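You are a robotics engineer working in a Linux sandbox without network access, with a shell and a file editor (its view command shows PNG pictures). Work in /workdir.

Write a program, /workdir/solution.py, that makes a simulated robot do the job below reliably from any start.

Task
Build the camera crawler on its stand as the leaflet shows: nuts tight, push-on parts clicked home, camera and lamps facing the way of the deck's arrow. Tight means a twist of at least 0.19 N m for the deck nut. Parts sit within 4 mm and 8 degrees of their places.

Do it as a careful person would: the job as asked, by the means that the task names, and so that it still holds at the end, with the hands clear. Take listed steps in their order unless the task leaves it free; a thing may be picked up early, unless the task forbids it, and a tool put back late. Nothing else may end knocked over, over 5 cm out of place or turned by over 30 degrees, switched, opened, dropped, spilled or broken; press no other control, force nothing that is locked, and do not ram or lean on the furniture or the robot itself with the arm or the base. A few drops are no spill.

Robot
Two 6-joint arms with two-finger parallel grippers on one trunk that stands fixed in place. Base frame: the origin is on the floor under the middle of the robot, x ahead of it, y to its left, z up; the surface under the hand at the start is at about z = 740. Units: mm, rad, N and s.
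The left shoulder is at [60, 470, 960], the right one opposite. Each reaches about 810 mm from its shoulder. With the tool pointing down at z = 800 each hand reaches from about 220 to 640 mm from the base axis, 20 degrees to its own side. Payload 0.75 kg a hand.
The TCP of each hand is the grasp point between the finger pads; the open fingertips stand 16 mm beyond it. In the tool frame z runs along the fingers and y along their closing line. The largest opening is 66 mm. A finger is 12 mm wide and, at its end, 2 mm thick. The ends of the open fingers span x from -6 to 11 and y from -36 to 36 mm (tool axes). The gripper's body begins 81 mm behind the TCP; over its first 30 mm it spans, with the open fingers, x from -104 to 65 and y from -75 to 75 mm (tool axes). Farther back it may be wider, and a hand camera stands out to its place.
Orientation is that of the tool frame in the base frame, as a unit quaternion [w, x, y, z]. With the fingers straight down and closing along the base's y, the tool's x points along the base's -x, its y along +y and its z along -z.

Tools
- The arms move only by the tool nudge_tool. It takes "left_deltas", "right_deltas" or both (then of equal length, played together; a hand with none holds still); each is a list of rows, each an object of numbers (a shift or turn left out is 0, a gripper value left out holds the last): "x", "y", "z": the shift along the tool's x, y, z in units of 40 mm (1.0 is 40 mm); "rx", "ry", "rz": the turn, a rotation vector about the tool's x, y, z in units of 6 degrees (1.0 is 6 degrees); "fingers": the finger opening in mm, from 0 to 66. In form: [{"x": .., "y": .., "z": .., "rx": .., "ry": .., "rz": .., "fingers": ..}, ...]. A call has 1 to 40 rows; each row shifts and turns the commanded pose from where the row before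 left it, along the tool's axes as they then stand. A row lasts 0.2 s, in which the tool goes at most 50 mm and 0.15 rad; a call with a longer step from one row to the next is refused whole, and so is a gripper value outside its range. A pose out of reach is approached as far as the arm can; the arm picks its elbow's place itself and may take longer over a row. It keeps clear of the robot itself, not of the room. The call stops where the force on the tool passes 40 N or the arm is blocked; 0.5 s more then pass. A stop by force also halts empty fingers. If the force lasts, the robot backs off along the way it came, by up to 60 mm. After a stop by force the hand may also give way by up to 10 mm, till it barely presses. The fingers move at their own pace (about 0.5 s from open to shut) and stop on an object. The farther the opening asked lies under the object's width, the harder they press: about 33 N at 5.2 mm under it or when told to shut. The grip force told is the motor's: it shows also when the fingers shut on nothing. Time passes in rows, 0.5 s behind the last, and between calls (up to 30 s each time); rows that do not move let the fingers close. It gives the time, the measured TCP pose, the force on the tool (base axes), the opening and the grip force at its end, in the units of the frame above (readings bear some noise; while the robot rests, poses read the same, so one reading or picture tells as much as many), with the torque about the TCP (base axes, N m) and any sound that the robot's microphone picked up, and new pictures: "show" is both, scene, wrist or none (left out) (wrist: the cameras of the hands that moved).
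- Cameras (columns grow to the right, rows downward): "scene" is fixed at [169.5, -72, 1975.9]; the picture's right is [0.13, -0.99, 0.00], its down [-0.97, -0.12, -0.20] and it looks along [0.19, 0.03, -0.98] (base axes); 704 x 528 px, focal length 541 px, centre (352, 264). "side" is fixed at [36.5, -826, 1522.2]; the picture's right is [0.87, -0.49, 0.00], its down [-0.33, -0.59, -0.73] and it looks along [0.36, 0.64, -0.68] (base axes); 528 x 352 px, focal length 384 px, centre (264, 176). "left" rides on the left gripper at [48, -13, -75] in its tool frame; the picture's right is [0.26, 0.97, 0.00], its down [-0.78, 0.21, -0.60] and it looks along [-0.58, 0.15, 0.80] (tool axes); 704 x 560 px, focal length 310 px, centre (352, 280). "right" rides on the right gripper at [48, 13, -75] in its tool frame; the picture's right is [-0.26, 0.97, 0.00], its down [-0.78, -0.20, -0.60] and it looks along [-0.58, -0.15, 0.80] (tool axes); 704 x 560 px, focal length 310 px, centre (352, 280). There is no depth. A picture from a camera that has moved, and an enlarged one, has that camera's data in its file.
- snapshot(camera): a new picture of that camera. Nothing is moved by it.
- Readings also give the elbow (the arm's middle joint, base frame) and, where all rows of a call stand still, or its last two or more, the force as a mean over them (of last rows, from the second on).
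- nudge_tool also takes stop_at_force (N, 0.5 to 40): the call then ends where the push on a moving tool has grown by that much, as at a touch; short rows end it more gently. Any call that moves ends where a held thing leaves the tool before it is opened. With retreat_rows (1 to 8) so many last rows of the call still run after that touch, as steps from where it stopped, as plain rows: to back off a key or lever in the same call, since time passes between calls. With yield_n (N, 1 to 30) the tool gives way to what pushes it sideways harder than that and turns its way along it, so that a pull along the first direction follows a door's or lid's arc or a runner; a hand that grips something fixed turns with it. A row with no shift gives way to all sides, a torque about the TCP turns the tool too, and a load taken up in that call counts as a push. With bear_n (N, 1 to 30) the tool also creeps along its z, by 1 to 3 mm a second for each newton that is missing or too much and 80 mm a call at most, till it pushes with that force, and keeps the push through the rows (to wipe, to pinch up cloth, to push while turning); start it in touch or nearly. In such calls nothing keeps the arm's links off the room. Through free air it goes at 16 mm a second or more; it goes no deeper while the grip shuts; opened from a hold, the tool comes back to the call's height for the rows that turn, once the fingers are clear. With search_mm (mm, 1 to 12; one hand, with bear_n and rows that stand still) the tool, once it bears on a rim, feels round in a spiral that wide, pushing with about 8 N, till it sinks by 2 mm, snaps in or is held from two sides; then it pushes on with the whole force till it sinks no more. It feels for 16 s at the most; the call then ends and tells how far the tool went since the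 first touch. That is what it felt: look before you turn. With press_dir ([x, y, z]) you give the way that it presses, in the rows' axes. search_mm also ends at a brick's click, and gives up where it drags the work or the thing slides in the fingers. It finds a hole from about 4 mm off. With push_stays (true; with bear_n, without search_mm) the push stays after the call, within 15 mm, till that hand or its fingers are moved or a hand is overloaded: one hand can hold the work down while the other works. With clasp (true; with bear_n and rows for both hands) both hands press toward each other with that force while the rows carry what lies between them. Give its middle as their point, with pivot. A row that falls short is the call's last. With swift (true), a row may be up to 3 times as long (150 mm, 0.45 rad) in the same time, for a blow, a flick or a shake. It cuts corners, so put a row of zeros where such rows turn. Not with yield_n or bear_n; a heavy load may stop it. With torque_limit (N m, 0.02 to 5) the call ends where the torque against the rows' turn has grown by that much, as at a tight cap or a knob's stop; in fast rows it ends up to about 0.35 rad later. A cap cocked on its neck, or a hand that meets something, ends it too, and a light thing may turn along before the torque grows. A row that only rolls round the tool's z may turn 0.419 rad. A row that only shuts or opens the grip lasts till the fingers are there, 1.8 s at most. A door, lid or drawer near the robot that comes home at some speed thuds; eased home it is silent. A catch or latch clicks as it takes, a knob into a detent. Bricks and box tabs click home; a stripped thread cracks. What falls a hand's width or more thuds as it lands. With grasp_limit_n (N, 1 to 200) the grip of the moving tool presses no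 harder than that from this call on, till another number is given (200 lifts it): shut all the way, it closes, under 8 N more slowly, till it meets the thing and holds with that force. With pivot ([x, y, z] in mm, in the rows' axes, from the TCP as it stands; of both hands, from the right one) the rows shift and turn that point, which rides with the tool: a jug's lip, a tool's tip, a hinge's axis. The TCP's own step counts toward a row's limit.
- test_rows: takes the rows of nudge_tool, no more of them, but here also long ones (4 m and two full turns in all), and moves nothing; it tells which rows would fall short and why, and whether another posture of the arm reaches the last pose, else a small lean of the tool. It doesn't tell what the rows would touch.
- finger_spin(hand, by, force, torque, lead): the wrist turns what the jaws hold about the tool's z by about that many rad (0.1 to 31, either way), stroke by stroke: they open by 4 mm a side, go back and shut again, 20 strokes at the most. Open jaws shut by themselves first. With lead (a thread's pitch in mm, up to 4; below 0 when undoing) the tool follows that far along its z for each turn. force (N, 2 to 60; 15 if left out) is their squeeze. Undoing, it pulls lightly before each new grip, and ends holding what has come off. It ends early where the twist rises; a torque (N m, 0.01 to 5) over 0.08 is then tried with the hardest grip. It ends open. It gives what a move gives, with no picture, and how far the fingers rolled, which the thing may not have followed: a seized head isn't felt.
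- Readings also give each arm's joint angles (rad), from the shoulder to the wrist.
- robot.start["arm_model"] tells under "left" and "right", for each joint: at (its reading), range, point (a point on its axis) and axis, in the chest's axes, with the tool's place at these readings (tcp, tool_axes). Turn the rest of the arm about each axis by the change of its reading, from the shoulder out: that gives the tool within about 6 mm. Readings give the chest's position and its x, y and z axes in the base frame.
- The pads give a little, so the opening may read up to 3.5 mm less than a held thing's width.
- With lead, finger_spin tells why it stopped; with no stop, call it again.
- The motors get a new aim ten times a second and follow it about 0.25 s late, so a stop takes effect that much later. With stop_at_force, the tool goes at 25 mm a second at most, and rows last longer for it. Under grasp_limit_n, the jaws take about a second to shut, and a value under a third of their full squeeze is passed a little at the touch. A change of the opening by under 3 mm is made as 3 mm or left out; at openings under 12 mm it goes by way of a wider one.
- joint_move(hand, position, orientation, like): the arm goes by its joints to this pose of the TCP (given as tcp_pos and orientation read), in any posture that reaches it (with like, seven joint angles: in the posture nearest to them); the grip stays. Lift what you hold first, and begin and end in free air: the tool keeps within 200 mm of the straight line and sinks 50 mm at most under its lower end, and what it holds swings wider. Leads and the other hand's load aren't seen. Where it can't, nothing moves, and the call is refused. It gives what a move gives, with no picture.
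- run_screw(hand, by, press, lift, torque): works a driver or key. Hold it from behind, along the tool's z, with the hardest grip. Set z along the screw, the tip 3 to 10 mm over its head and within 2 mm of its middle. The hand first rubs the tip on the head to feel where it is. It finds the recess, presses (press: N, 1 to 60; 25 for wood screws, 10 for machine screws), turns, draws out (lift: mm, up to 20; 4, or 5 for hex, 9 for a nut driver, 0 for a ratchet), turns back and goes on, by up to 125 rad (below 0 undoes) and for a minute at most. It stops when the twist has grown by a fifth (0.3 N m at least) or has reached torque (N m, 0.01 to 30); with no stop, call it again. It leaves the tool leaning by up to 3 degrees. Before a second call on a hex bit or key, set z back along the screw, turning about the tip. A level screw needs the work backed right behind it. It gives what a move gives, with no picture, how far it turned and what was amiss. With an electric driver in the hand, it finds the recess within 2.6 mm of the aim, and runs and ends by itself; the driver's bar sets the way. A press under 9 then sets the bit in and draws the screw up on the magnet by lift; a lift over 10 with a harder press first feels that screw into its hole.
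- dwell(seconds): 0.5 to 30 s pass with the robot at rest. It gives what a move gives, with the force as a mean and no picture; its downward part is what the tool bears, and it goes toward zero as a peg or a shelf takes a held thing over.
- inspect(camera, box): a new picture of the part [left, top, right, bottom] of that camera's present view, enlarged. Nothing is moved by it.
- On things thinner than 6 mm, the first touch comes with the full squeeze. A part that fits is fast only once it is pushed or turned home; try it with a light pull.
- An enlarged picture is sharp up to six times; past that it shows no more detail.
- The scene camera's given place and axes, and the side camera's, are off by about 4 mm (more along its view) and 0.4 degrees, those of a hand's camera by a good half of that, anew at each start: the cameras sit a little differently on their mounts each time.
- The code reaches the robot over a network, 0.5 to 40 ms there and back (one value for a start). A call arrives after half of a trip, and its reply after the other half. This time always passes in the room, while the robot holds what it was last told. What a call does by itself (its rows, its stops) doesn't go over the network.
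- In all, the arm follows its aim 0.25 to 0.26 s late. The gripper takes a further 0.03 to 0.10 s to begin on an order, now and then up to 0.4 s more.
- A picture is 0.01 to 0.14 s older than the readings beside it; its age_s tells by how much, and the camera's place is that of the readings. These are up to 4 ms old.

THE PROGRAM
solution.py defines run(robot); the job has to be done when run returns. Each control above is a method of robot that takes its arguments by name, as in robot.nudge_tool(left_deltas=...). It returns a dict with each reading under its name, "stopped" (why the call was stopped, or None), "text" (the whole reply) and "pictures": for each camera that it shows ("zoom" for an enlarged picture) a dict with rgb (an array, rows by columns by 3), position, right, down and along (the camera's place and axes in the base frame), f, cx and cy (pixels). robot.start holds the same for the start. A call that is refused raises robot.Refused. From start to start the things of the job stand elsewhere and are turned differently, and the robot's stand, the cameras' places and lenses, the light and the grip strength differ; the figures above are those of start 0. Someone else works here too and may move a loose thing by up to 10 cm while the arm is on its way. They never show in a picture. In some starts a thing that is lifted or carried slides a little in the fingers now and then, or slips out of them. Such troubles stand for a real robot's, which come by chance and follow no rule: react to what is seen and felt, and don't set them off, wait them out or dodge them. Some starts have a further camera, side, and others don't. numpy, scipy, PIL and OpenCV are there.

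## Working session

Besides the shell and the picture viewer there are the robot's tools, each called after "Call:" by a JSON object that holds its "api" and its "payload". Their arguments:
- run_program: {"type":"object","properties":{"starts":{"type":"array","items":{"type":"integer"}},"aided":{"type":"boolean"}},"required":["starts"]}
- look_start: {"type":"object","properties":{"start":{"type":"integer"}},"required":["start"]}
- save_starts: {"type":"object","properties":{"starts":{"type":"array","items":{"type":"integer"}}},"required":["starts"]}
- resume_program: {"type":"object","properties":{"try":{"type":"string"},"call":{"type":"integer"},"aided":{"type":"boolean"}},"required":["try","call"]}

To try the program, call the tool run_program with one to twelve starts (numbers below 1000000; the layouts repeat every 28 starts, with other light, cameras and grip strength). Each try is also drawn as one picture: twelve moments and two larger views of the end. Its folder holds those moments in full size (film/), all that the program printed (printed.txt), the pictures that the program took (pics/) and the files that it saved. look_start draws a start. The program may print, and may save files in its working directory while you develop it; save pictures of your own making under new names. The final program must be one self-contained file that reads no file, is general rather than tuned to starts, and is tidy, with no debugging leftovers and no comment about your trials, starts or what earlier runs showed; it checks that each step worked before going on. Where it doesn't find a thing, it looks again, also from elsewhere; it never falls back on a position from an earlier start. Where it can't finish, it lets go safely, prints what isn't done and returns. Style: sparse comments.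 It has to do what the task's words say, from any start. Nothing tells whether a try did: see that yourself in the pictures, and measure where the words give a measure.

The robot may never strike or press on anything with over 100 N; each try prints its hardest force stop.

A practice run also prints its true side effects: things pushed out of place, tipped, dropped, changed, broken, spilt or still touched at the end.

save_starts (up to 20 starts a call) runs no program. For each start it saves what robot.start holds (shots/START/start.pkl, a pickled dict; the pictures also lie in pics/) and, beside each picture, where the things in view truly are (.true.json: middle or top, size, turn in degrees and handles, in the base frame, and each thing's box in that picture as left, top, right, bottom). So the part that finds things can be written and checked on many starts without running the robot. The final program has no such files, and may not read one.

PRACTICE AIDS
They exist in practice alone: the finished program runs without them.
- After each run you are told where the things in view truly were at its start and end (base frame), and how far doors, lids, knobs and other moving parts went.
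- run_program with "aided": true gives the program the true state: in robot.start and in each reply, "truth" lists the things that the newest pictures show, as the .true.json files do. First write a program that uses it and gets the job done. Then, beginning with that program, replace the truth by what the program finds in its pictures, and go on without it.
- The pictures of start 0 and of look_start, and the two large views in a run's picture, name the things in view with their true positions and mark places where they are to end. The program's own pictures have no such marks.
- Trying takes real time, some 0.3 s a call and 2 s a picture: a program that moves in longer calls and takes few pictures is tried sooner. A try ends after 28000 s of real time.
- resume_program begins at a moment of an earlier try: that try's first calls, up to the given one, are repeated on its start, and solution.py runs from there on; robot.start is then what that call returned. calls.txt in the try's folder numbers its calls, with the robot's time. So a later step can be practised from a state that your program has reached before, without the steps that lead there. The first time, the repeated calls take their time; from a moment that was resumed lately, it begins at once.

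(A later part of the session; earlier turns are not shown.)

```bash
cd /workdir/dev; cat p1_geom.py p2_vision.py
```

```text
import itertools
from collections import namedtuple
from contextlib import suppress
from functools import cached_property, lru_cache

import cv2
import numpy as np
from scipy.optimize import least_squares, linear_sum_assignment
from scipy.spatial import ConvexHull, cKDTree
from scipy.spatial.transform import Rotation

EX, EY, EZ = np.eye(3)
DEG = np.pi / 180
TABLE = 740.0


# ---------------------------------------------------------------- frames

def unit(v):
    v = np.asarray(v, float)
    return v / (np.linalg.norm(v, axis=-1, keepdims=True) + 1e-12)


def norm(v):
    return float(np.linalg.norm(v))


def rot(vector):
    return cv2.Rodrigues(np.asarray(vector, float))[0]


def rotvec(R):
    return Rotation.from_matrix(R[:3, :3]).as_rotvec()


def frame(p=(0, 0, 0), R=None):
    T = np.eye(4)
    T[:3, 3] = p
    if R is not None:
        T[:3, :3] = R
    return T


def shift(x=0.0, y=0.0, z=0.0):
    return frame((x, y, z))


def turn(axis, degrees):
    return frame(R=rot(np.asarray(axis) * degrees * DEG))


def inv(T):
    return frame(-T[:3, :3].T @ T[:3, 3], T[:3, :3].T)


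def apply(T, points):
    return np.asarray(points, float) @ T[:3, :3].T + T[:3, 3]


def moved(T, step):
    """T shifted by step[:3] and turned by step[3:] about its own origin, in the outer axes."""
    return frame(T[:3, 3] + step[:3], rot(step[3:]) @ T[:3, :3])


def gap(A, B):
    """The step that takes A to B."""
    return np.r_[B[:3, 3] - A[:3, 3], rotvec(B[:3, :3] @ A[:3, :3].T)]


def angle(a, b):
    return float(np.degrees(np.arccos(np.clip(unit(a) @ unit(b), -1, 1))))


def align(a, b):
    """The least turn that takes direction a to b."""
    return rot(unit(np.cross(a, b)) * angle(a, b) * DEG)


def heading(T):
    return float(np.degrees(np.arctan2(T[1, 0] - T[0, 1], T[0, 0] + T[1, 1])))


def skew(v):
    return np.array([[0, -v[2], v[1]], [v[2], 0, -v[0]], [-v[1], v[0], 0.0]])


# ---------------------------------------------------------------- solids

Solid = namedtuple("Solid", "planes corners paint axis radius rounding")


def hull(points, paint, rounding=0.0):
    points = np.asarray(points, float)
    faces = ConvexHull(points).equations
    planes = faces[np.unique(faces.round(5) + 0.0, axis=0, return_index=True)[1]]
    return Solid(planes, points, paint, None, 0.0, rounding)


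def box(xs, ys, zs, paint, rounding=0.0):
    return hull(list(itertools.product(xs, ys, zs)), paint, rounding)


def rod(a, b, radius, paint, rims=True):
    a, b = np.array(a, float), np.array(b, float)
    w = unit(b - a)
    u = unit(np.cross(w, EZ if abs(w[2]) < 0.9 else EX))
    corners = [c + radius * (i * u + j * np.cross(w, u)) for c in (a, b) for i in (-1, 1) for j in (-1, 1)]
    planes = np.array([np.r_[-w, w @ a], np.r_[w, -w @ b]])
    return Solid(planes, np.array(corners), paint, (a, b), radius, 0.0 if rims else 1.0)


def peg(x, y, zs, radius, paint):
    return rod((x, y, zs[0]), (x, y, zs[1]), radius, paint)


def walls(x, y, inner, thick, zs, paint):
    (a, b), t = inner, thick
    return [box((x + s * a, x + s * (a + t)), (y - b - t, y + b + t), zs, paint) for s in (-1, 1)] + \
           [box((x - a, x + a), (y + s * b, y + s * (b + t)), zs, paint) for s in (-1, 1)]


def solid_edges(s, pitch):
    """Rows of point, tangent, two face normals, rounding and radius along the solid's edges."""
    def along(a, b, n1, n2, rounding, radius):
        t = (np.arange(n := max(2, round(norm(b - a) / pitch)))[:, None] + 0.5) / n
        return np.c_[a + t * (b - a), np.tile(np.r_[unit(b - a), n1, n2, rounding, radius], (n, 1))]

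    rows = []
    if s.axis is None:
        on = np.abs(s.corners @ s.planes[:, :3].T + s.planes[:, 3]) < 1e-4
        for i, j in itertools.combinations(range(len(s.corners)), 2):
            faces = np.flatnonzero(on[i] & on[j])
            if len(faces) == 2 and norm(s.corners[i] - s.corners[j]) > 1:
                rows.append(along(s.corners[i], s.corners[j], *s.planes[faces, :3], s.rounding, 0))
        return np.vstack(rows)
    a, b = s.axis
    w = unit(b - a)
    if norm(b - a) > 1:
        rows += [along(a, b, w, w, 0, side * s.radius) for side in (-1, 1)]
    if not s.rounding:
        n = max(12, round(2 * np.pi * s.radius / pitch))
        u, t = unit(s.corners[2] - s.corners[0]), np.arange(n)[:, None] * 2 * np.pi / n
        out = np.cos(t) * u + np.sin(t) * np.cross(w, u)
        for c, cap in ((a, -w), (b, w)):
            rows.append(np.c_[c + s.radius * out, np.cross(w, out), out, np.tile(np.r_[cap, 0, 0], (n, 1))])
    return np.vstack(rows)


class Shape:
    """A union of convex solids, with sample points along its edges."""

    def __init__(self, solids, pitch=2.0):
        self.solids = solids
        self.planes = np.zeros((len(solids), max(len(s.planes) for s in solids), 4))
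        self.planes[:, :, 3] = -1e6
        for i, s in enumerate(solids):
            self.planes[i, :len(s.planes)] = s.planes
        self.lo = np.array([s.corners.min(0) for s in solids])
        self.hi = np.array([s.corners.max(0) for s in solids])
        pick = np.array(list(itertools.product((0, 1), repeat=3)), bool)
        self.corners = np.where(pick, self.hi[:, None], self.lo[:, None])
        self.middle = (self.lo.min(0) + self.hi.max(0)) / 2
        self.reach = norm(self.hi.max(0) - self.middle)
        self.radius = np.array([s.radius for s in solids])
        self.base = np.array([s.axis[0] if s.axis else EZ for s in solids])
        self.axis = np.array([unit(s.axis[1] - s.axis[0]) if s.axis else EZ for s in solids])
        self.paint = np.array([s.paint for s in solids])
        edges = np.vstack([solid_edges(s, pitch) for s in solids])
        both, first, second = (self.distance(edges[:, :3] + 0.02 * (i * edges[:, 6:9] + j * edges[:, 9:12])) > 0
                               for i, j in ((1, 1), (1, -1), (-1, 1)))
        tube = edges[:, 13] != 0
        hollow = ~tube & ~both & (first ^ second)
        edges[hollow & first, 9:12] *= -1
        edges[hollow & second, 6:9] *= -1
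        edges[hollow, 12] = 0
        self.edges = edges[tube | hollow | (both & first & second)]
        lines = edges[edges[:, 13] > 0]
        across = unit(np.cross(lines[:, 3:6], (0.01, 1, 0.01))) * lines[:, 13:]
        diagonals = [np.linspace(a, b, int(norm(b - a) / 6)) for s in solids if s.axis is None
                     for a, b in itertools.combinations(s.corners, 2) if norm(b - a) > 120]
        self.skin = np.vstack([edges[~tube & both, :3], *diagonals] +
                              [lines[:, :3] + s * d for s in (-1, 1) for d in (across, np.cross(across, lines[:, 3:6]))])

    def distance(self, points):
        """A lower bound of each point's distance from the shape; below zero inside."""
        d = (np.einsum("nc,mkc->nmk", points, self.planes[:, :, :3], optimize=True) + self.planes[:, :, 3]).max(2)
        tube = self.radius > 0
        if tube.any():
            off = np.linalg.norm(np.cross(points[:, None] - self.base[tube], self.axis[tube]), axis=2)
            d[:, tube] = np.maximum(d[:, tube], off - self.radius[tube])
        return d.min(1)

    def cast(self, T, rays):
        """Depth, paint and normal where rays (z = 1) from a camera meet the shape, which stands at T before it."""
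        depth, paint, normal = np.full(len(rays), np.inf), np.full(len(rays), -1), np.zeros((len(rays), 3))
        c = apply(T, self.corners)
        uv = c[..., :2] / np.maximum(c[..., 2:], 0.5)
        lo, hi = uv.min(1), uv.max(1)
        near = (rays[:, :1] >= lo[:, 0]) & (rays[:, :1] <= hi[:, 0]) & (rays[:, 1:2] >= lo[:, 1]) & (rays[:, 1:2] <= hi[:, 1])
        i, j = np.nonzero(near & (c[..., 2].max(1) > 1))
        if not len(i):
            return depth, paint, normal
        eye, d = inv(T)[:3, 3], rays[i] @ T[:3, :3]
        slope = np.einsum("nkc,nc->nk", self.planes[j, :, :3], d) + 1e-12
        t = -(self.planes[..., :3] @ eye + self.planes[..., 3])[j] / slope
        enter = np.where(slope < 0, t, -np.inf)
        face = enter.argmax(1)
        t0, t1, n = enter.max(1), np.where(slope > 0, t, np.inf).min(1), self.planes[j, face, :3]
        k = np.flatnonzero(self.radius[j] > 0)
        if len(k):
            w, o = self.axis[j[k]], eye - self.base[j[k]]
            o, e = o - w * (o * w).sum(1)[:, None], d[k] - w * (d[k] * w).sum(1)[:, None]
            a, b = (e * e).sum(1) + 1e-12, (o * e).sum(1)
            disc = b * b - a * ((o * o).sum(1) - self.radius[j[k]] ** 2)
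            root = np.sqrt(np.abs(disc))
            first = np.where(disc > 0, (-b - root) / a, 1e9)
            n[k] = np.where((first > t0[k])[:, None], unit(o + first[:, None] * e), n[k])
            t0[k], t1[k] = np.maximum(t0[k], first), np.minimum(t1[k], (-b + root) / a)
        hit = np.flatnonzero((t0 < t1) & (t0 > 1))
        hit = hit[np.argsort(-t0[hit], kind="stable")]
        depth[i[hit]], paint[i[hit]], normal[i[hit]] = t0[hit], self.paint[j[hit]], n[hit] @ T[:3, :3].T
        return depth, paint, normal


# ---------------------------------------------------------------- pictures

ORANGE, RED, YELLOW, GREEN, MOSS, BLUE, WOOD, SLATE, BLACK, WHITE, METAL, FINGER, ANY = range(13)
COLOURS = np.array([(215, 125, 68), (165, 47, 45), (200, 158, 40), (72, 145, 88), (75, 110, 95), (80, 112, 190),
                    (180, 158, 120), (72, 74, 81), (38, 38, 40), (210, 209, 207), (150, 151, 157), (25, 25, 25),
                    (140, 140, 140)], np.float32)
TABLE_GREY = np.array([150, 155, 162], np.float32)
TOLERANCE = np.array([0.3, 0.36, 0.28, 0.26, 0.2, 0.3, 0.2, 0.22, 0.26, 0.2, 0.4, 0.3, 9], np.float32)
TINT = np.array([[0.707, -0.707, 0], [0.408, 0.408, -0.816]], np.float32).T


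def tint(rgb):
    return rgb @ TINT / (rgb.mean(-1, keepdims=True) + 12)


TINTS = tint(COLOURS)


class View:
    """A picture with its camera; T is the camera's pose (x right, y down, z along)."""

    def __init__(self, rgb, f, cx, cy, T):
        self.rgb, self.f, self.centre, self.T = rgb, f, np.array([cx, cy]), T
        self.size, self.hidden = np.array(rgb.shape[1::-1]), []

    @classmethod
    def of(cls, picture, gains=1.0):
        u, _, vt = np.linalg.svd(np.array([picture[k] for k in ("right", "down", "along")], float).T)
        return cls(picture["rgb"], picture["f"], picture["cx"], picture["cy"], frame(picture["position"], u @ vt)).tinted(gains)

    def tinted(self, gains):
        self.rgb = np.clip(self.rgb * np.float32(gains) + 0.5, 0, 255).astype(np.uint8)
        self.__dict__.pop("smooth", None)
        return self

    @cached_property
    def smooth(self):
        return cv2.GaussianBlur(cv2.cvtColor(self.rgb, cv2.COLOR_RGB2RGBA).astype(np.float32), (0, 0), 0.7)

    def cut(self, point, mm):
        """The part of the view within so many mm of that point."""
        uv, r = self.pixels(point), mm / self.grain(point)
        lo = np.clip(uv - r, 0, self.size - 8).astype(int)
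        hi = np.clip(uv + r, lo + 8, self.size).astype(int)
        return View(self.rgb[lo[1]:hi[1], lo[0]:hi[0]], self.f, *(self.centre - lo), self.T)

    def rays(self, uv):
        uv = np.asarray(uv, float)
        return np.concatenate([(uv - self.centre) / self.f, np.ones_like(uv[..., :1])], -1)

    def render(self, things):
        """The paint that each pixel shows of these (shape, pose) pairs."""
        paints = np.full(self.rgb.shape[:2], ANY)
        depths = np.full(paints.shape, np.inf)
        for shape, T in things:
            uv = self.pixels(apply(T, shape.corners.reshape(-1, 3)))
            (u0, v0), (u1, v1) = (np.clip(a, 0, self.size).astype(int) for a in (uv.min(0), uv.max(0) + 1))
            v, u = np.mgrid[v0:v1, u0:u1].reshape(2, -1)
            depth, paint, _ = shape.cast(inv(self.T) @ T, self.rays(np.c_[u, v] + 0.5))
            k = depth < depths[v, u]
            depths[v[k], u[k]], paints[v[k], u[k]] = depth[k], paint[k]
        return paints

    def shrunk(self, k):
        if k < 1.25:
            return self
        rgb = cv2.resize(self.rgb, None, fx=1 / k, fy=1 / k, interpolation=cv2.INTER_AREA)
        view = View(rgb, self.f / k, *(self.centre / k), self.T)
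        view.hidden = self.hidden
        return view

    def pixels(self, points):
        c = apply(inv(self.T), points)
        return self.centre + self.f * c[..., :2] / np.maximum(c[..., 2:], 1)

    def grain(self, point):
        """Millimetres a pixel at that point."""
        return max(apply(inv(self.T), point)[2], 20) / self.f

    def shows(self, point, margin=0):
        uv = self.pixels(point)
        return ((uv > margin) & (uv < self.size - margin)).all(-1)

    def on_level(self, uv, z):
        d = self.rays(uv) @ self.T[:3, :3].T
        return self.T[:3, 3] + d * (z - self.T[2, 3]) / d[..., 2:]

    def sample(self, uv):
        flat = (uv - 0.5).astype(np.float32).reshape(len(uv), -1, 2)
        out = cv2.remap(self.smooth, flat, None, cv2.INTER_LINEAR, borderMode=cv2.BORDER_REPLICATE)
        return out[..., :3].reshape(*uv.shape[:-1], 3)


def cast(things, eye, rays):
    """Depth, paint and normal of the nearest of (shape, pose) pairs along each ray of a camera at eye."""
    depth, paint, normal = np.full(len(rays), 1e4), np.full(len(rays), ANY), np.tile(eye[2, :3], (len(rays), 1))
    if len(rays):
        lo, hi, back = rays.min(0)[:2], rays.max(0)[:2], inv(eye)
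        for shape, T in things:
            T = back @ T
            c = apply(T, shape.middle)
            if c[2] > 1.5 * shape.reach:
                uv = c[:2] / c[2]
                if norm(uv - np.clip(uv, lo, hi)) > shape.reach * (1 + norm(uv)) / (c[2] - shape.reach):
                    continue
            d, p, n = shape.cast(T, rays)
            k = d < depth
            depth[k], paint[k], normal[k] = d[k], p[k], n[k]
    return depth, paint, normal


Outline = namedtuple("Outline", "points across paints shades weight")


def crests(edges, eye):
    """Where the edge points appear from eye: round edges and tubes show their outermost line."""
    sight = unit(eye - edges[:, :3])
    side = unit(np.cross(edges[:, 3:6], sight))
    n1, n2, rounding, radius = edges[:, 6:9], edges[:, 9:12], edges[:, 12:13], edges[:, 13:]
    facing = 1 * ((n1 * sight).sum(1) > 0) + ((n2 * sight).sum(1) > 0)
    facing[radius[:, 0] != 0] = 1
    out = np.where(radius != 0, side * np.sign(radius), unit(n1 + n2))
    sharp = edges[:, :3] + side * radius
    crest = np.where((facing == 1)[:, None], side * np.sign((side * out).sum(1))[:, None], out)
    return sharp + rounding * (crest - n1 - n2), sharp + 0.06 * out, side, facing, np.abs((edges[:, 3:6] * sight).sum(1))


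def outline(view, shape, T, others=(), most=900):
    """The shape's edge points that the view should show, with the paint and brightness on either side."""
    C = inv(view.T) @ T
    points, outside, side, facing, lean = crests(shape.edges, inv(C)[:3, 3])
    c = apply(C, outside)
    k = np.flatnonzero((facing > 0) & (c[:, 2] > 15) & (lean < 0.97) & view.shows(apply(T, points), 4))
    k = k[np.unique(np.linspace(0, len(k) - 1, min(len(k), 2 * most)).astype(int))] if len(k) else k
    things = [(shape, T), *others]
    k = k[cast(things, view.T, c[k] / c[k, 2:])[0] > c[k, 2] - 0.8]
    across = unit((side[k] @ C[:3, :3].T)[:, :2])
    rays, step = c[k] / c[k, 2:], np.c_[across, np.zeros(len(k))] * 1.3 / view.f
    depth, paints, normals = (a.reshape(2, len(k), *a.shape[1:]) for a in cast(things, view.T, np.r_[rays - step, rays + step]))
    glancing = np.abs((normals * unit(rays)).sum(-1)) < 0.25
    paints = np.where(glancing & (paints == BLUE), ANY, paints)
    crease = (normals[0] * normals[1]).sum(1) < 0.85
    jump = np.abs(depth[0] - depth[1]) > 4 + 8 * c[k, 2] / view.f
    weight = np.where(paints[0] != paints[1], 1.0, np.where(crease, 0.6, 0.3 * jump))
    weight *= np.where((facing[k] == 2) & (shape.edges[k, 12] > 0), 0.4, 1) * (paints != FINGER).all(0)
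    weight *= np.sqrt(1 - lean[k] ** 2)
    shades = COLOURS.mean(1)[paints] * (0.68 + 0.32 * normals @ view.T[2, :3])
    keep = weight > 0
    return Outline(points[k][keep], across[keep], paints.T[keep], shades.T[keep], weight[keep])


def likeness(line, a, b):
    """From 0 to 1: how much the colours a and b, on the two sides of each edge point, look like that edge."""
    la, lb = a.mean(-1), b.mean(-1)
    ta, tb = tint(a), tint(b)
    step = (lb - la) / (0.5 * (la + lb) + 20)
    contrast = np.sqrt(step ** 2 + 2 * ((tb - ta) ** 2).sum(-1))
    score = contrast ** 2 / (contrast ** 2 + 0.1 ** 2)

    def match(t, paint):
        own = TINTS[paint][:, None]
        own = own * np.clip((t * own).sum(-1) / ((own * own).sum(-1) + 1e-6), 0.75, 1)[..., None]
        return np.exp(-0.5 * (((t - own) ** 2).sum(-1) / TOLERANCE[paint][:, None] ** 2) ** 2)

    pa, pb = line.paints.T
    for own, other, t in ((pa, pb, ta), (pb, pa, tb)):
        score *= 0.06 + 0.94 * match(t, own)
        score *= 1 - 0.85 * ((own != other) & (other <= BLUE))[:, None] * match(t, other) * (1 - match(t, own) * (own != ANY)[:, None])
    expected = np.log(line.shades[:, 1] / line.shades[:, 0])
    shiny, vivid = (line.paints == METAL).any(1), (line.paints <= BLUE).any(1) & (pa != pb)
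    sure = np.clip((np.abs(expected) - np.where(shiny | vivid, 0.8, 0.2)) * 3, 0, 0.9)
    return score * (1 - sure[:, None] * (step * np.sign(expected)[:, None] < 0)), contrast


def edge_choices(view, line, T, span):
    """For each edge point the three best edges across it: their offsets in pixels and their likeness."""
    uv = view.pixels(apply(T, line.points))
    t = np.arange(-span - 2, span + 3.0)
    along = line.across[:, ::-1] * (1, -1)
    at = uv[:, None] + t[:, None] * line.across[:, None]
    strip = sum(view.sample(at + s * along[:, None]) for s in (-1.2, 0, 1.2)) / 3
    slope = np.linalg.norm(strip[:, 2:] - strip[:, :-2], axis=2)
    left, mid, right = slope[:, :-2], slope[:, 1:-1], slope[:, 2:]
    score = likeness(line, strip[:, :-4], strip[:, 4:])[0] * ((mid >= left) & (mid > right))
    offset = t[2:-2] + np.clip(0.5 * (left - right) / np.minimum(left - 2 * mid + right, -1e-6), -0.5, 0.5)
    best = np.argsort(-score, axis=1)[:, :3]
    return (uv * line.across).sum(1)[:, None] + np.take_along_axis(offset, best, 1), np.take_along_axis(score, best, 1)


def best_shift(view, line, T, span):
    """The shift in pixels at which the outline fits best, and how well."""
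    k = np.unique(np.linspace(0, len(line.weight) - 1, 160).astype(int))
    line = Outline(*(a[k] for a in line))
    steps = np.array([s for s in itertools.product(range(-span, span + 1), repeat=2) if norm(s) <= span + 0.5], float)
    at = view.pixels(apply(T, line.points))[:, None] + steps
    score = line.weight @ likeness(line, *(view.sample(at + s * line.across[:, None]) for s in (-1.1, 1.1)))[0]
    score /= line.weight.sum()
    best = np.argmax(score * (1 - 0.15 * (steps ** 2).sum(1) / span ** 2))
    return steps[best], float(score[best])


def spread(mm, degrees):
    """Information matrix of a pose known to so many mm and degrees (one value each, or one per axis)."""
    return np.diag(1 / np.r_[np.ones(3) * mm, np.ones(3) * degrees * DEG] ** 2)


Fit = namedtuple("Fit", "T score count info")


def fit(views, shape, T, prior, others=(), spans=(6, 3, 2), start=None):
    """Refine the pose by the shape's edges in the views; prior is the information that T itself carries."""
    guess, T = T, T if start is None else start
    score, count, info = 0.0, 0.0, prior
    for span in spans:
        seen = []
        for view in views:
            line = outline(view, shape, T, others(view) if callable(others) else others)
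            if len(line.weight) > 3:
                seen.append((view, line, *edge_choices(view, line, T, span)))
        if not seen:
            return Fit(T, 0.0, 0.0, prior)
        for width in np.geomspace(span * 0.7, max(span * 0.25, 0.6), 4):
            info, pull, hits, count = prior.copy(), prior @ gap(T, guess), 0.0, 0.0
            for view, line, places, scores in seen:
                world = apply(T, line.points)
                c = apply(inv(view.T), world)
                misses = places - (view.pixels(world) * line.across).sum(1)[:, None]
                odds = scores * np.exp(-0.5 * (misses / width) ** 2)
                pick = odds.argmax(1)[:, None]
                miss, w = np.take_along_axis(misses, pick, 1)[:, 0], odds.max(1) * line.weight
                g = np.c_[line.across, -(line.across * c[:, :2]).sum(1) / c[:, 2]] * view.f / c[:, 2:] @ view.T[:3, :3].T
                J = np.c_[g, np.cross(world - T[:3, 3], g)]
                trust = w / (1 + len(w) / 150) / (width ** 2 + (0.25 / view.grain(T[:3, 3])) ** 2)
                info += J.T @ (J * trust[:, None])
                pull += J.T @ (miss * trust)
                slack = max(1.0, 0.5 / view.grain(T[:3, 3]))
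                hits += line.weight @ (scores * np.exp(-0.5 * (misses / slack) ** 2)).max(1)
                count += line.weight.sum()
            T = moved(T, np.linalg.solve(info, pull))
            score = hits / count
    return Fit(T, float(score), float(count), info)


def seek(view, shape, T, prior, others, mm, turns=(0,), depths=(0,)):
    """Like fit, from a guess that may be so many mm off; turns and depths are further guesses along the line of sight."""
    middle = apply(T, shape.middle)
    view = view.cut(middle, 1.5 * shape.reach + 2 * mm + 10)
    fine, sight = view.grain(middle), unit(middle - view.T[:3, 3])
    rough = view.shrunk(mm / 11 / fine)
    grain, best = rough.grain(middle), Fit(T, 0.0, 0.0, prior)
    for degrees, depth in itertools.product(turns, depths):
        start = frame(middle + sight * depth, rot(sight * degrees * DEG)) @ shift(*-middle) @ T
        line = outline(rough, shape, start, others)
        if len(line.weight) > 7:
            step = best_shift(rough, line, start, int(np.ceil(mm / grain)))[0]
            start = moved(start, np.r_[rough.T[:3, :2] @ step * grain, 0, 0, 0])
            best = max(best, fit([rough], shape, T, prior, others, (4, 3), start), key=lambda f: f.score)
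    while best.count and grain > 1.2 * fine:
        grain = max(grain / 2.5, fine)
        best = fit([view.shrunk(grain / fine)], shape, T, prior, others, (5, 3), best.T)
    return best


def white_balance(view):
    """Gains that give the table its usual grey."""
    x, y = np.mgrid[330:680:5, -450:700:5].reshape(2, -1)
    points = np.c_[x, y, np.full(len(x), TABLE)]
    points = points[view.shows(points, 3)]
    if len(points) < 200:
        return np.ones(3)
    rgb = view.sample(view.pixels(points))
    rgb = rgb[np.linalg.norm(tint(rgb) - tint(TABLE_GREY), axis=1) < 0.17]
    if len(rgb) < 100:
        return np.ones(3)
    level = rgb.mean(1)
    return TABLE_GREY / np.median(rgb[level > 0.6 * np.percentile(level, 85)], axis=0)


def mosaic(whole, tiles):
    """One large view made of enlarged pictures from the same camera."""
    k = tiles[0].f / whole.f
    rgb = cv2.resize(whole.rgb, None, fx=k, fy=k, interpolation=cv2.INTER_LINEAR)
    for tile in tiles:
        a = tiles[0].f / tile.f
        M = np.c_[np.eye(2) * a, k * whole.centre - 0.5 - a * (tile.centre - 0.5)]
        where = cv2.warpAffine(np.full(tile.rgb.shape[:2], 255, np.uint8), M, rgb.shape[1::-1]) == 255
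        part = cv2.warpAffine(tile.rgb, M, rgb.shape[1::-1], flags=cv2.INTER_CUBIC, borderMode=cv2.BORDER_REPLICATE)[where]
        rgb[where] = np.clip(part * (rgb[where].mean(0) / part.mean(0)), 0, 255)
    return View(rgb, whole.f * k, *(whole.centre * k), whole.T)
```

```bash
cd /workdir/dev; cat p3_kin.py p4_parts.py
```

```text
# ---------------------------------------------------------------- kinematics

SIDES = {"left": 1, "right": -1}
UPPER, ELBOW_BEND, FOREARM, HAND = 305.85, 0.19595, 300.0, 199.7
LOWEST = np.array([-3.05, -1.81, 0.035, -3.05, -1.83, -3.05])
HIGHEST = np.array([3.05, 1.22, 3.1, 3.05, 2.19, 3.05])


def shoulder(side):
    return np.array([60.0, 470.0 * SIDES[side], 960.0])


def chain(side, q):
    """The tool's pose and each joint's point and axis; all joints count as the right arm's do."""
    R1 = rot(EZ * q[0])
    elbow = shoulder(side) + R1 @ rot(EY * (q[1] + ELBOW_BEND))[:, 2] * UPPER
    R3 = R1 @ rot(EY * (q[1] + q[2]))
    wrist = elbow + R3[:, 2] * FOREARM
    R5 = R3 @ rot(EZ * q[3]) @ rot(EY * q[4])
    points = np.array([shoulder(side), shoulder(side), elbow, wrist, wrist, wrist])
    axes = np.array([EZ, R1[:, 1], R1[:, 1], R3[:, 2], R5[:, 1], R5[:, 2]])
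    return frame(wrist + R5[:, 2] * HAND, R5 @ rot(EZ * q[5])), points, axes


def forward(side, q):
    return chain(side, q)[0]


def jacobian(side, q):
    T, points, axes = chain(side, q)
    return np.c_[np.cross(axes, T[:3, 3] - points), axes].T


def inverse(side, T):
    """Joint angles, elbow up and wrist bent down, for one pose or a stack of them; nan out of reach."""
    w = T[..., :3, 3] - HAND * T[..., :3, 2] - shoulder(side)
    flat, d = np.hypot(w[..., 0], w[..., 1]), np.linalg.norm(w, axis=-1)
    c = (d ** 2 - UPPER ** 2 - FOREARM ** 2) / (2 * UPPER * FOREARM)
    bend = np.arccos(np.where(np.abs(c) < 1, c, np.nan))
    q0 = np.arctan2(w[..., 1], w[..., 0])
    q1 = np.arctan2(flat, w[..., 2]) - np.arctan2(FOREARM * np.sin(bend), UPPER + FOREARM * np.cos(bend)) - ELBOW_BEND
    q2 = bend + ELBOW_BEND
    s0, c0, s, c = np.sin(q0), np.cos(q0), np.sin(q1 + q2), np.cos(q1 + q2)
    back = np.stack([np.stack(r, -1) for r in ((c0 * c, s0 * c, -s), (-s0, c0, 0 * s), (c0 * s, s0 * s, c))], -2)
    W = back @ T[..., :3, :3]
    return np.stack([q0, q1, q2, np.arctan2(W[..., 1, 2], W[..., 0, 2]), np.arccos(np.clip(W[..., 2, 2], -1, 1)),
                     np.arctan2(W[..., 2, 1], -W[..., 2, 0])], -1)


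def row_between(A, B):
    step = inv(A) @ B
    return dict(zip(("x", "y", "z", "rx", "ry", "rz"), map(float, np.r_[step[:3, 3] / 40, rotvec(step) / (6 * DEG)])))


# ---------------------------------------------------------------- the kit

BOTH = (-1, 1)
PAD = np.array([3.6, 0.0, 9.0])
TIP = np.array([3.6, 0.0, 16.5])


def pin(x, y, zs, radius, tip):
    return [rod((x, y, zs[0]), (x, y, zs[1] - 1.5), radius, METAL, False), peg(x, y, (zs[1] - 0.9, zs[1]), tip, METAL)]


def bevelled(x, y, z, bevel, paint):
    return hull([(i * (x - b), j * (y - b), k * (z - bevel + b)) for i, j, k in itertools.product(BOTH, repeat=3)
                 for b in (0, bevel)], paint)


def stand_solids():
    solids = [box((-85, 85), (-48, 48), (0, 12), MOSS, 2), box((-55, 55), (-36, 36), (12, 46), MOSS)]
    for i, j in itertools.product(BOTH, BOTH):
        levels = ((46, 55, 28.8), (52.4, 55, 28.8), (56, 53.5, 31))
        solids.append(hull([(i * x, j * y, z) for z, end, face in levels for x in (34, end) for y in (face, 36)], MOSS))
    return solids


def chassis_solids():
    solids, wall = [box((-35.7, 35.7), (-18.2, 18.2), (0, 14), SLATE)], (0, 26)
    for i in BOTH:
        solids += [box((-35.7, 35.7), (i * 18.2, i * 28), wall, SLATE), box((i * 35.7, i * 56), (-28, 28), wall, SLATE),
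                   box((i * 56, i * 60.4), (-49.5, 49.5), wall, SLATE), box((i * 95.6, i * 100), (-49.5, 49.5), wall, SLATE),
                   box((i * 60.4, i * 95.6), (-4.4, 4.4), wall, SLATE), box((i * 100, i * 125), (-26, 26), (0, 10), SLATE),
                   peg(i * 50, 0, (26, 43.8), 7.4, METAL), *pin(i * 50, 0, (43.8, 61.3), 3, 1.9)]
        for j in BOTH:
            side = (j * 45.6, j * 49.5)
            solids += [box((i * 60.4, i * 95.6), (j * 4.4, j * 45.6), (0, 10), SLATE),
                       box((i * 60.4, i * 73.4), side, wall, SLATE), box((i * 82.6, i * 95.6), side, wall, SLATE),
                       box((i * 73.4, i * 82.6), side, (0, 17.2), SLATE), *pin(i * 113, j * 16, (10, 25.5), 2.9, 2)]
    return solids


def deck_solids():
    solids = [box((-100, 100), (-48, 48), (0, 4), ORANGE), *walls(0, 0, (9.4, 9.4), 5.9, (4, 22), ORANGE),
              *walls(-83, 0, (12.4, 20.4), 2.4, (4, 10), ORANGE),
              hull([(x, y, z) for x, y in ((72, 9.4), (72, -9.4), (97.3, 0)) for z in (3, 4.1)], WHITE)]
    for i in BOTH:
        solids += [peg(i * 50, 0, (3.5, 4.05), 3.7, BLACK), *pin(-86, i * 38, (4, 15.4), 2.4, 1.2),
                   *pin(38, i * 40, (4, 15.1), 2.9, 1.5), *pin(-38, i * 40, (4, 15.1), 2.9, 1.5),
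                   hull([(82 + a * h, i * 30 + b * h, z) for h, z in ((3.7, 4), (3.7, 13.7), (2.6, 15))
                         for a in BOTH for b in BOTH], BLACK)]
    return solids


def bar_solids():
    half = [(38, 0, 14)] + [(21 + 17 * np.cos(a), 0, 75 + 17 * np.sin(a)) for a in np.linspace(0, np.pi / 2, 4)]
    path = half + [(-x, y, z) for x, y, z in half[::-1]]
    return [peg(i * 38, 0, (0, 14), 6.9, BLACK) for i in BOTH] + [rod(a, b, 5, METAL, False) for a, b in zip(path, path[1:])]


def rack_solids():
    return [box((-168, 168), (-134.5, 134.5), (0, 9), WOOD), *walls(132, -88, (9.5, 9.5), 9, (9, 24), WOOD),
            *(box((x, x + 40), (-22, 118), (9, 31), WOOD) for x in (30, 120)),
            *(box((x - 3.6, x + 3.6), (-3.6, 3.6), (9, 19), WOOD) for x in (-62, -128)),
            *(peg(x, y, (9, 20), 2, WOOD) for x, y in ((-62, 108.5), (-62, 58.5), *itertools.product((-15.5, 60.5), (-68, -114))))]


def leans(centre, axis, width, cost=0.0, pad=PAD, most=180):
    """Tool poses that pinch at centre along axis, up to most degrees from above, each with its width and its cost."""
    R = np.c_[np.cross(axis, np.roll(axis, 1)), axis, np.roll(axis, 1)]
    poses = [frame(centre, R) @ turn(EY, degrees) @ turn(EZ, roll) @ shift(*-pad)
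             for degrees in range(0, 360, 15) for roll in (0, 180)]
    return [(T, width, cost) for T in poses if angle(T[:3, 2], -EZ) < most + 1]


def spins(step):
    return [turn(EZ, degrees) for degrees in range(0, 360, step)]


class Kind:
    """A kind of thing. It looks the same in its twin poses and can lie with each of its rests pointing up;
    lays are the rests that it may be put down in."""

    def __init__(self, name, solids, count=1, key=None, twins=spins(360), rests=(EZ,), lays=(0,), grips=(), pitch=2.0):
        self.name, self.count, self.key, self.twins = name, count, key, np.array(twins)
        self.shape = Shape(solids, pitch)
        self.rests = [self.resting(unit(up)) for up in rests]
        self.lays = [self.rests[i] for i in lays]
        self.grips, self.widths, self.grip_costs = (np.array([grip[i] for grip in grips]) for i in range(3))

    def resting(self, up):
        T = frame(R=align(up, EZ) if up[2] > -0.999 else rot(EX * np.pi))
        return shift(*-apply(T, self.shape.middle)[:2], -apply(T, self.shape.skin)[:, 2].min()) @ T

    def twin_near(self, T, guess):
        return min(T @ self.twins, key=lambda S: norm(gap(S, guess) * (1, 1, 1, 50, 50, 50)))


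def propped(x, z, degrees):
    return np.array([x, np.tan(degrees * DEG), z])


SIX_WAYS = (EZ, EY, -EY, EX, -EX, -EZ)
LEAFLET = Kind("leaflet", [hull([(x + t, y, z) for x, z in ((0, 3), (149, 260)) for y in (-210, 210) for t in (0, 3)], WHITE)],
               key=WHITE, pitch=6)
RACK = Kind("parts rack", rack_solids(), key=WOOD, pitch=4)
BOARD = Kind("board", [box((-167, 167), (-128, 128), (0, 9), WOOD),
                       *(box((x - 5, x + 5), (-106, -22), (9, 18), WOOD) for x in (-8, 132))], key=WOOD, pitch=4)
STAND = Kind("stand", stand_solids(), key=MOSS, twins=spins(180),
             grips=[g for j in BOTH for z, cost in ((54.4, 0), (56, 0.5))
                    for g in leans((44, j * 32.4, z), EY, 7.2, cost, most=45) + leans((44.5, j * 32.4, z), EX, 21, cost + 1, most=45)])
CHASSIS = Kind("chassis", chassis_solids(), key=SLATE, twins=spins(180), grips=leans((0, 0, 14), EY, 56))
DECK = Kind("deck", deck_solids(), key=ORANGE, grips=leans((0, 0, 15), EY, 30.6) + leans((0, 0, 15), EX, 30.6))
WHEEL = Kind("wheel unit", [box((-17, 17), (-20, 20), (-13.5, 15.2), METAL), box((-12.2, 12.2), (-16.8, 1.9), (14.6, 15.4), BLACK),
                            rod((0, 29.4, 0), (0, 51.3, 0), 37, BLACK), rod((0, 29.2, 0), (0, 52.2, 0), 22, YELLOW),
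                            rod((0, 20, 0), (0, 29.4, 0), 2, METAL)], 4, BLACK,
             rests=(propped(0, 1, 25.6), EZ, propped(1, 0, 22.5), propped(-1, 0, 22.5), propped(0, -1, 23.8), -EY, EY), lays=(0, 2, 3, 5),
             grips=leans((0, 2, 10), EX, 34, most=60) + leans((0, 0, 12.5), EX, 34, 0.4, most=45) + leans((0, -2, 0), EX, 34, 0.3)
             + leans((0, -2, 1), EZ, 29.5, 0.3)
             + [(turn(EY, a) @ T, *rest) for a in range(0, 360, 30) for T, *rest in leans((0, 41, 31), EY, 24, 3, most=15)])
BATTERY = Kind("battery", [bevelled(35, 17.5, 13.5, 1.5, BLUE)], key=BLUE, twins=spins(180),
               rests=(EZ, EY, -EZ, EX), lays=(0, 1, 3),
               grips=leans((0, 0, 8.5), EY, 35, most=60) + leans((0, 0, 0), EY, 35, 0.3) + leans((0, 0, 0), EZ, 27, 0.3)
               + leans((22, 0, 0), EY, 35, 1))
RECEIVER = Kind("receiver", [bevelled(12, 20, 12, 1.4, GREEN)], key=GREEN, twins=spins(180),
                rests=(EZ, EX, -EZ, EY), lays=(0, 1),
                grips=leans((0, 0, 4), EY, 40, most=75) + leans((0, 0, 2), EX, 24) + leans((0, 0, 0), EY, 40, 0.3))
BUMPER = Kind("bumper", [box((-11, 11), (-45, 45), (0, 20), RED, 1.5), *(peg(0, j * 16, (-0.05, 20.05), 3.6, BLACK) for j in BOTH)],
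              2, RED, twins=spins(180) + [shift(z=20) @ turn(axis, 180) for axis in (EX, EY)], rests=(EZ, EX, EY), lays=(0, 1, 2),
              grips=leans((0, 0, 21.5), EX, 22, most=45) + leans((0, 0, 11), EX, 22) + leans((0, 0, 10), EZ, 20)
              + leans((0, 34, 10), EZ, 20, 1) + leans((0, 34, 10), EX, 22, 1))
CAMERA = Kind("mast camera", [box((-9, 9), (-9, 9), (0, 46), BLACK), box((-26, 22), (-20, 20), (46, 82), WHITE, 3.5),
                              rod((22, 0, 64), (34, 0, 64), 13, BLACK)], key=BLACK, rests=SIX_WAYS, lays=(1, 2, 3, 5),
              grips=leans((0, 0, 64), EY, 40) + leans((4, 0, 64), EX, 60, 0.7) + leans((-18, 0, 64), EZ, 36, 1)
              + [g for axis in (EX, EY) for g in leans((0, 0, 32), axis, 18, 1.5) + leans((0, 0, 18), axis, 18, 2.5)])
LAMP = Kind("lamp", [*walls(0, 0, (4.5, 4.5), 4.5, (0, 12), YELLOW), box((-13.7, 13.7), (-11.7, 11.7), (12, 36), YELLOW, 2),
                     rod((13, 0, 24), (14.7, 0, 24), 9, METAL)], 2, YELLOW, rests=SIX_WAYS, lays=(0, 1, 2, 3),
            grips=leans((0, 0, 24), EY, 24) + leans((0.5, 0, 24), EX, 29) + leans((0, 0, 18), EZ, 36, 1.5))
NUT = Kind("deck nut", [peg(0, 0, (0, 10.5), 9, METAL), peg(0, 0, (10.5, 25), 12.25, METAL), peg(0, 0, (-0.05, 25.05), 3.3, BLACK)],
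           2, twins=spins(15), rests=(EZ, EX, -EZ), lays=(0, 1),
           grips=leans((0, 0, 18), EY, 24.6, pad=PAD * EZ) + leans((0, 0, 26), EY, 24.6, 1.5, most=45)
           + leans((0, 0, 23.5), EY, 24.6, 3, PAD + 5 * EZ, 60), pitch=1.5)
ANTENNA = Kind("antenna", [peg(0, 0, (0, 28), 6.5, BLACK), peg(0, 0, (28, 87.3), 3.4, BLACK)], 2, BLACK, twins=spins(15),
               rests=(EZ, EX), grips=leans((0, 0, 20), EY, 13) + leans((0, 0, 20), EY, 13, 3, TIP))
BAR = Kind("roll bar", bar_solids(), 2, BLACK, twins=spins(180), rests=(EZ, EY),
           grips=leans((0, 0, 92), EY, 10, pad=PAD - EZ) + leans((38, 0, 50), EX, 10, 3)
           + leans((38, 0, 9), EX, 13.8, 4, TIP))
FIXTURES = (LEAFLET, RACK, BOARD)
KINDS = (*FIXTURES, STAND, DECK, CHASSIS, BATTERY, RECEIVER, BUMPER, WHEEL, LAMP, CAMERA, BAR, ANTENNA, NUT)
RACK_PLACES = {WHEEL: [shift(x, y, 47) @ turn(EZ, 90) for x in (50, 140) for y in (5.5, 93.5)],
               BAR: [shift(22.5, y, 9) for y in (-68, -114)],
               ANTENNA: [shift(-62, y, 9) for y in (108.5, 58.5)]}


def tips(centre, opening, *axes):
    """Tool poses with the fingertips, so far apart along one of the axes, on a part's top."""
    return opening, np.array([T for axis in axes for T, *_ in leans(centre, axis, opening, pad=TIP, most=45)])


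PRESSES = {CHASSIS: tips((0, 0, 26), 44, EY), WHEEL: tips((0, 2, 15.2), 18, EX, EY), BATTERY: tips((0, 0, 13.5), 20, EX, EY),
           BUMPER: tips((0, 0, 20), 50, EY), DECK: tips((0, 0, 4), 56, EX, EY), NUT: tips((0, 0, 25), 13, EY),
           RECEIVER: tips((0, 0, 12), 12, EX, EY), CAMERA: tips((0, 0, 82), 14, EX, EY), LAMP: tips((0, 0, 36), 5, EX, EY),
           ANTENNA: tips((0, 0, 88.8), 0, EY), BAR: tips((0, 0, 97), 26, EX)}


def mark(normal, level, inside, beside, lookalikes):
    """A label, lens or hole on one face: points in it and beside it, and the poses that only it tells apart."""
    u, v = np.roll(normal, 1), np.roll(normal, 2)
    return Mark(normal, *(np.array([normal * level + a * u + b * v for a, b in p]) for p in (inside, beside)), lookalikes)


def grid(us, vs):
    return list(itertools.product(us, vs))


Mark = namedtuple("Mark", "normal inside beside lookalikes")
MARKS = {
    WHEEL: mark(EZ, 15.3, grid((-7, 0, 7), (-12, -7, -2)), grid((-8, 0, 8), (7, 11, 15)), [turn(EY, a) for a in (90, 180, 270)]),
    LAMP: mark(EX, 14.5, grid((-4, 0, 4), (20, 24, 28)), grid((-9.3, 9.3), (14.7, 33.3)), spins(90)[1:]),
    BUMPER: mark(EZ, 20, grid((-1, 1), (-17, -15, 15, 17)), grid((-3, 3), (-28, 0, 28)),
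                 [shift(z=10) @ turn(EY, 90) @ shift(z=-10)]),
    BATTERY: mark(EZ, 13.5, grid(range(-24, 25, 2), (-1.5, 0, 1.5)), grid(range(-24, 25, 8), (-9, 9)), [turn(EX, 180)]),
    RECEIVER: mark(EZ, 12, grid((-1.5, 0, 1.5), range(-13, 14)), grid((-7.5, 7.5), range(-12, 13, 6)),
                   [turn(EY, a) for a in (90, 180, 270)]),
    NUT: mark(EZ, 25, grid((-1, 1), (-1, 1)), grid((-5, 5), (-5, 5)), []),
}
```

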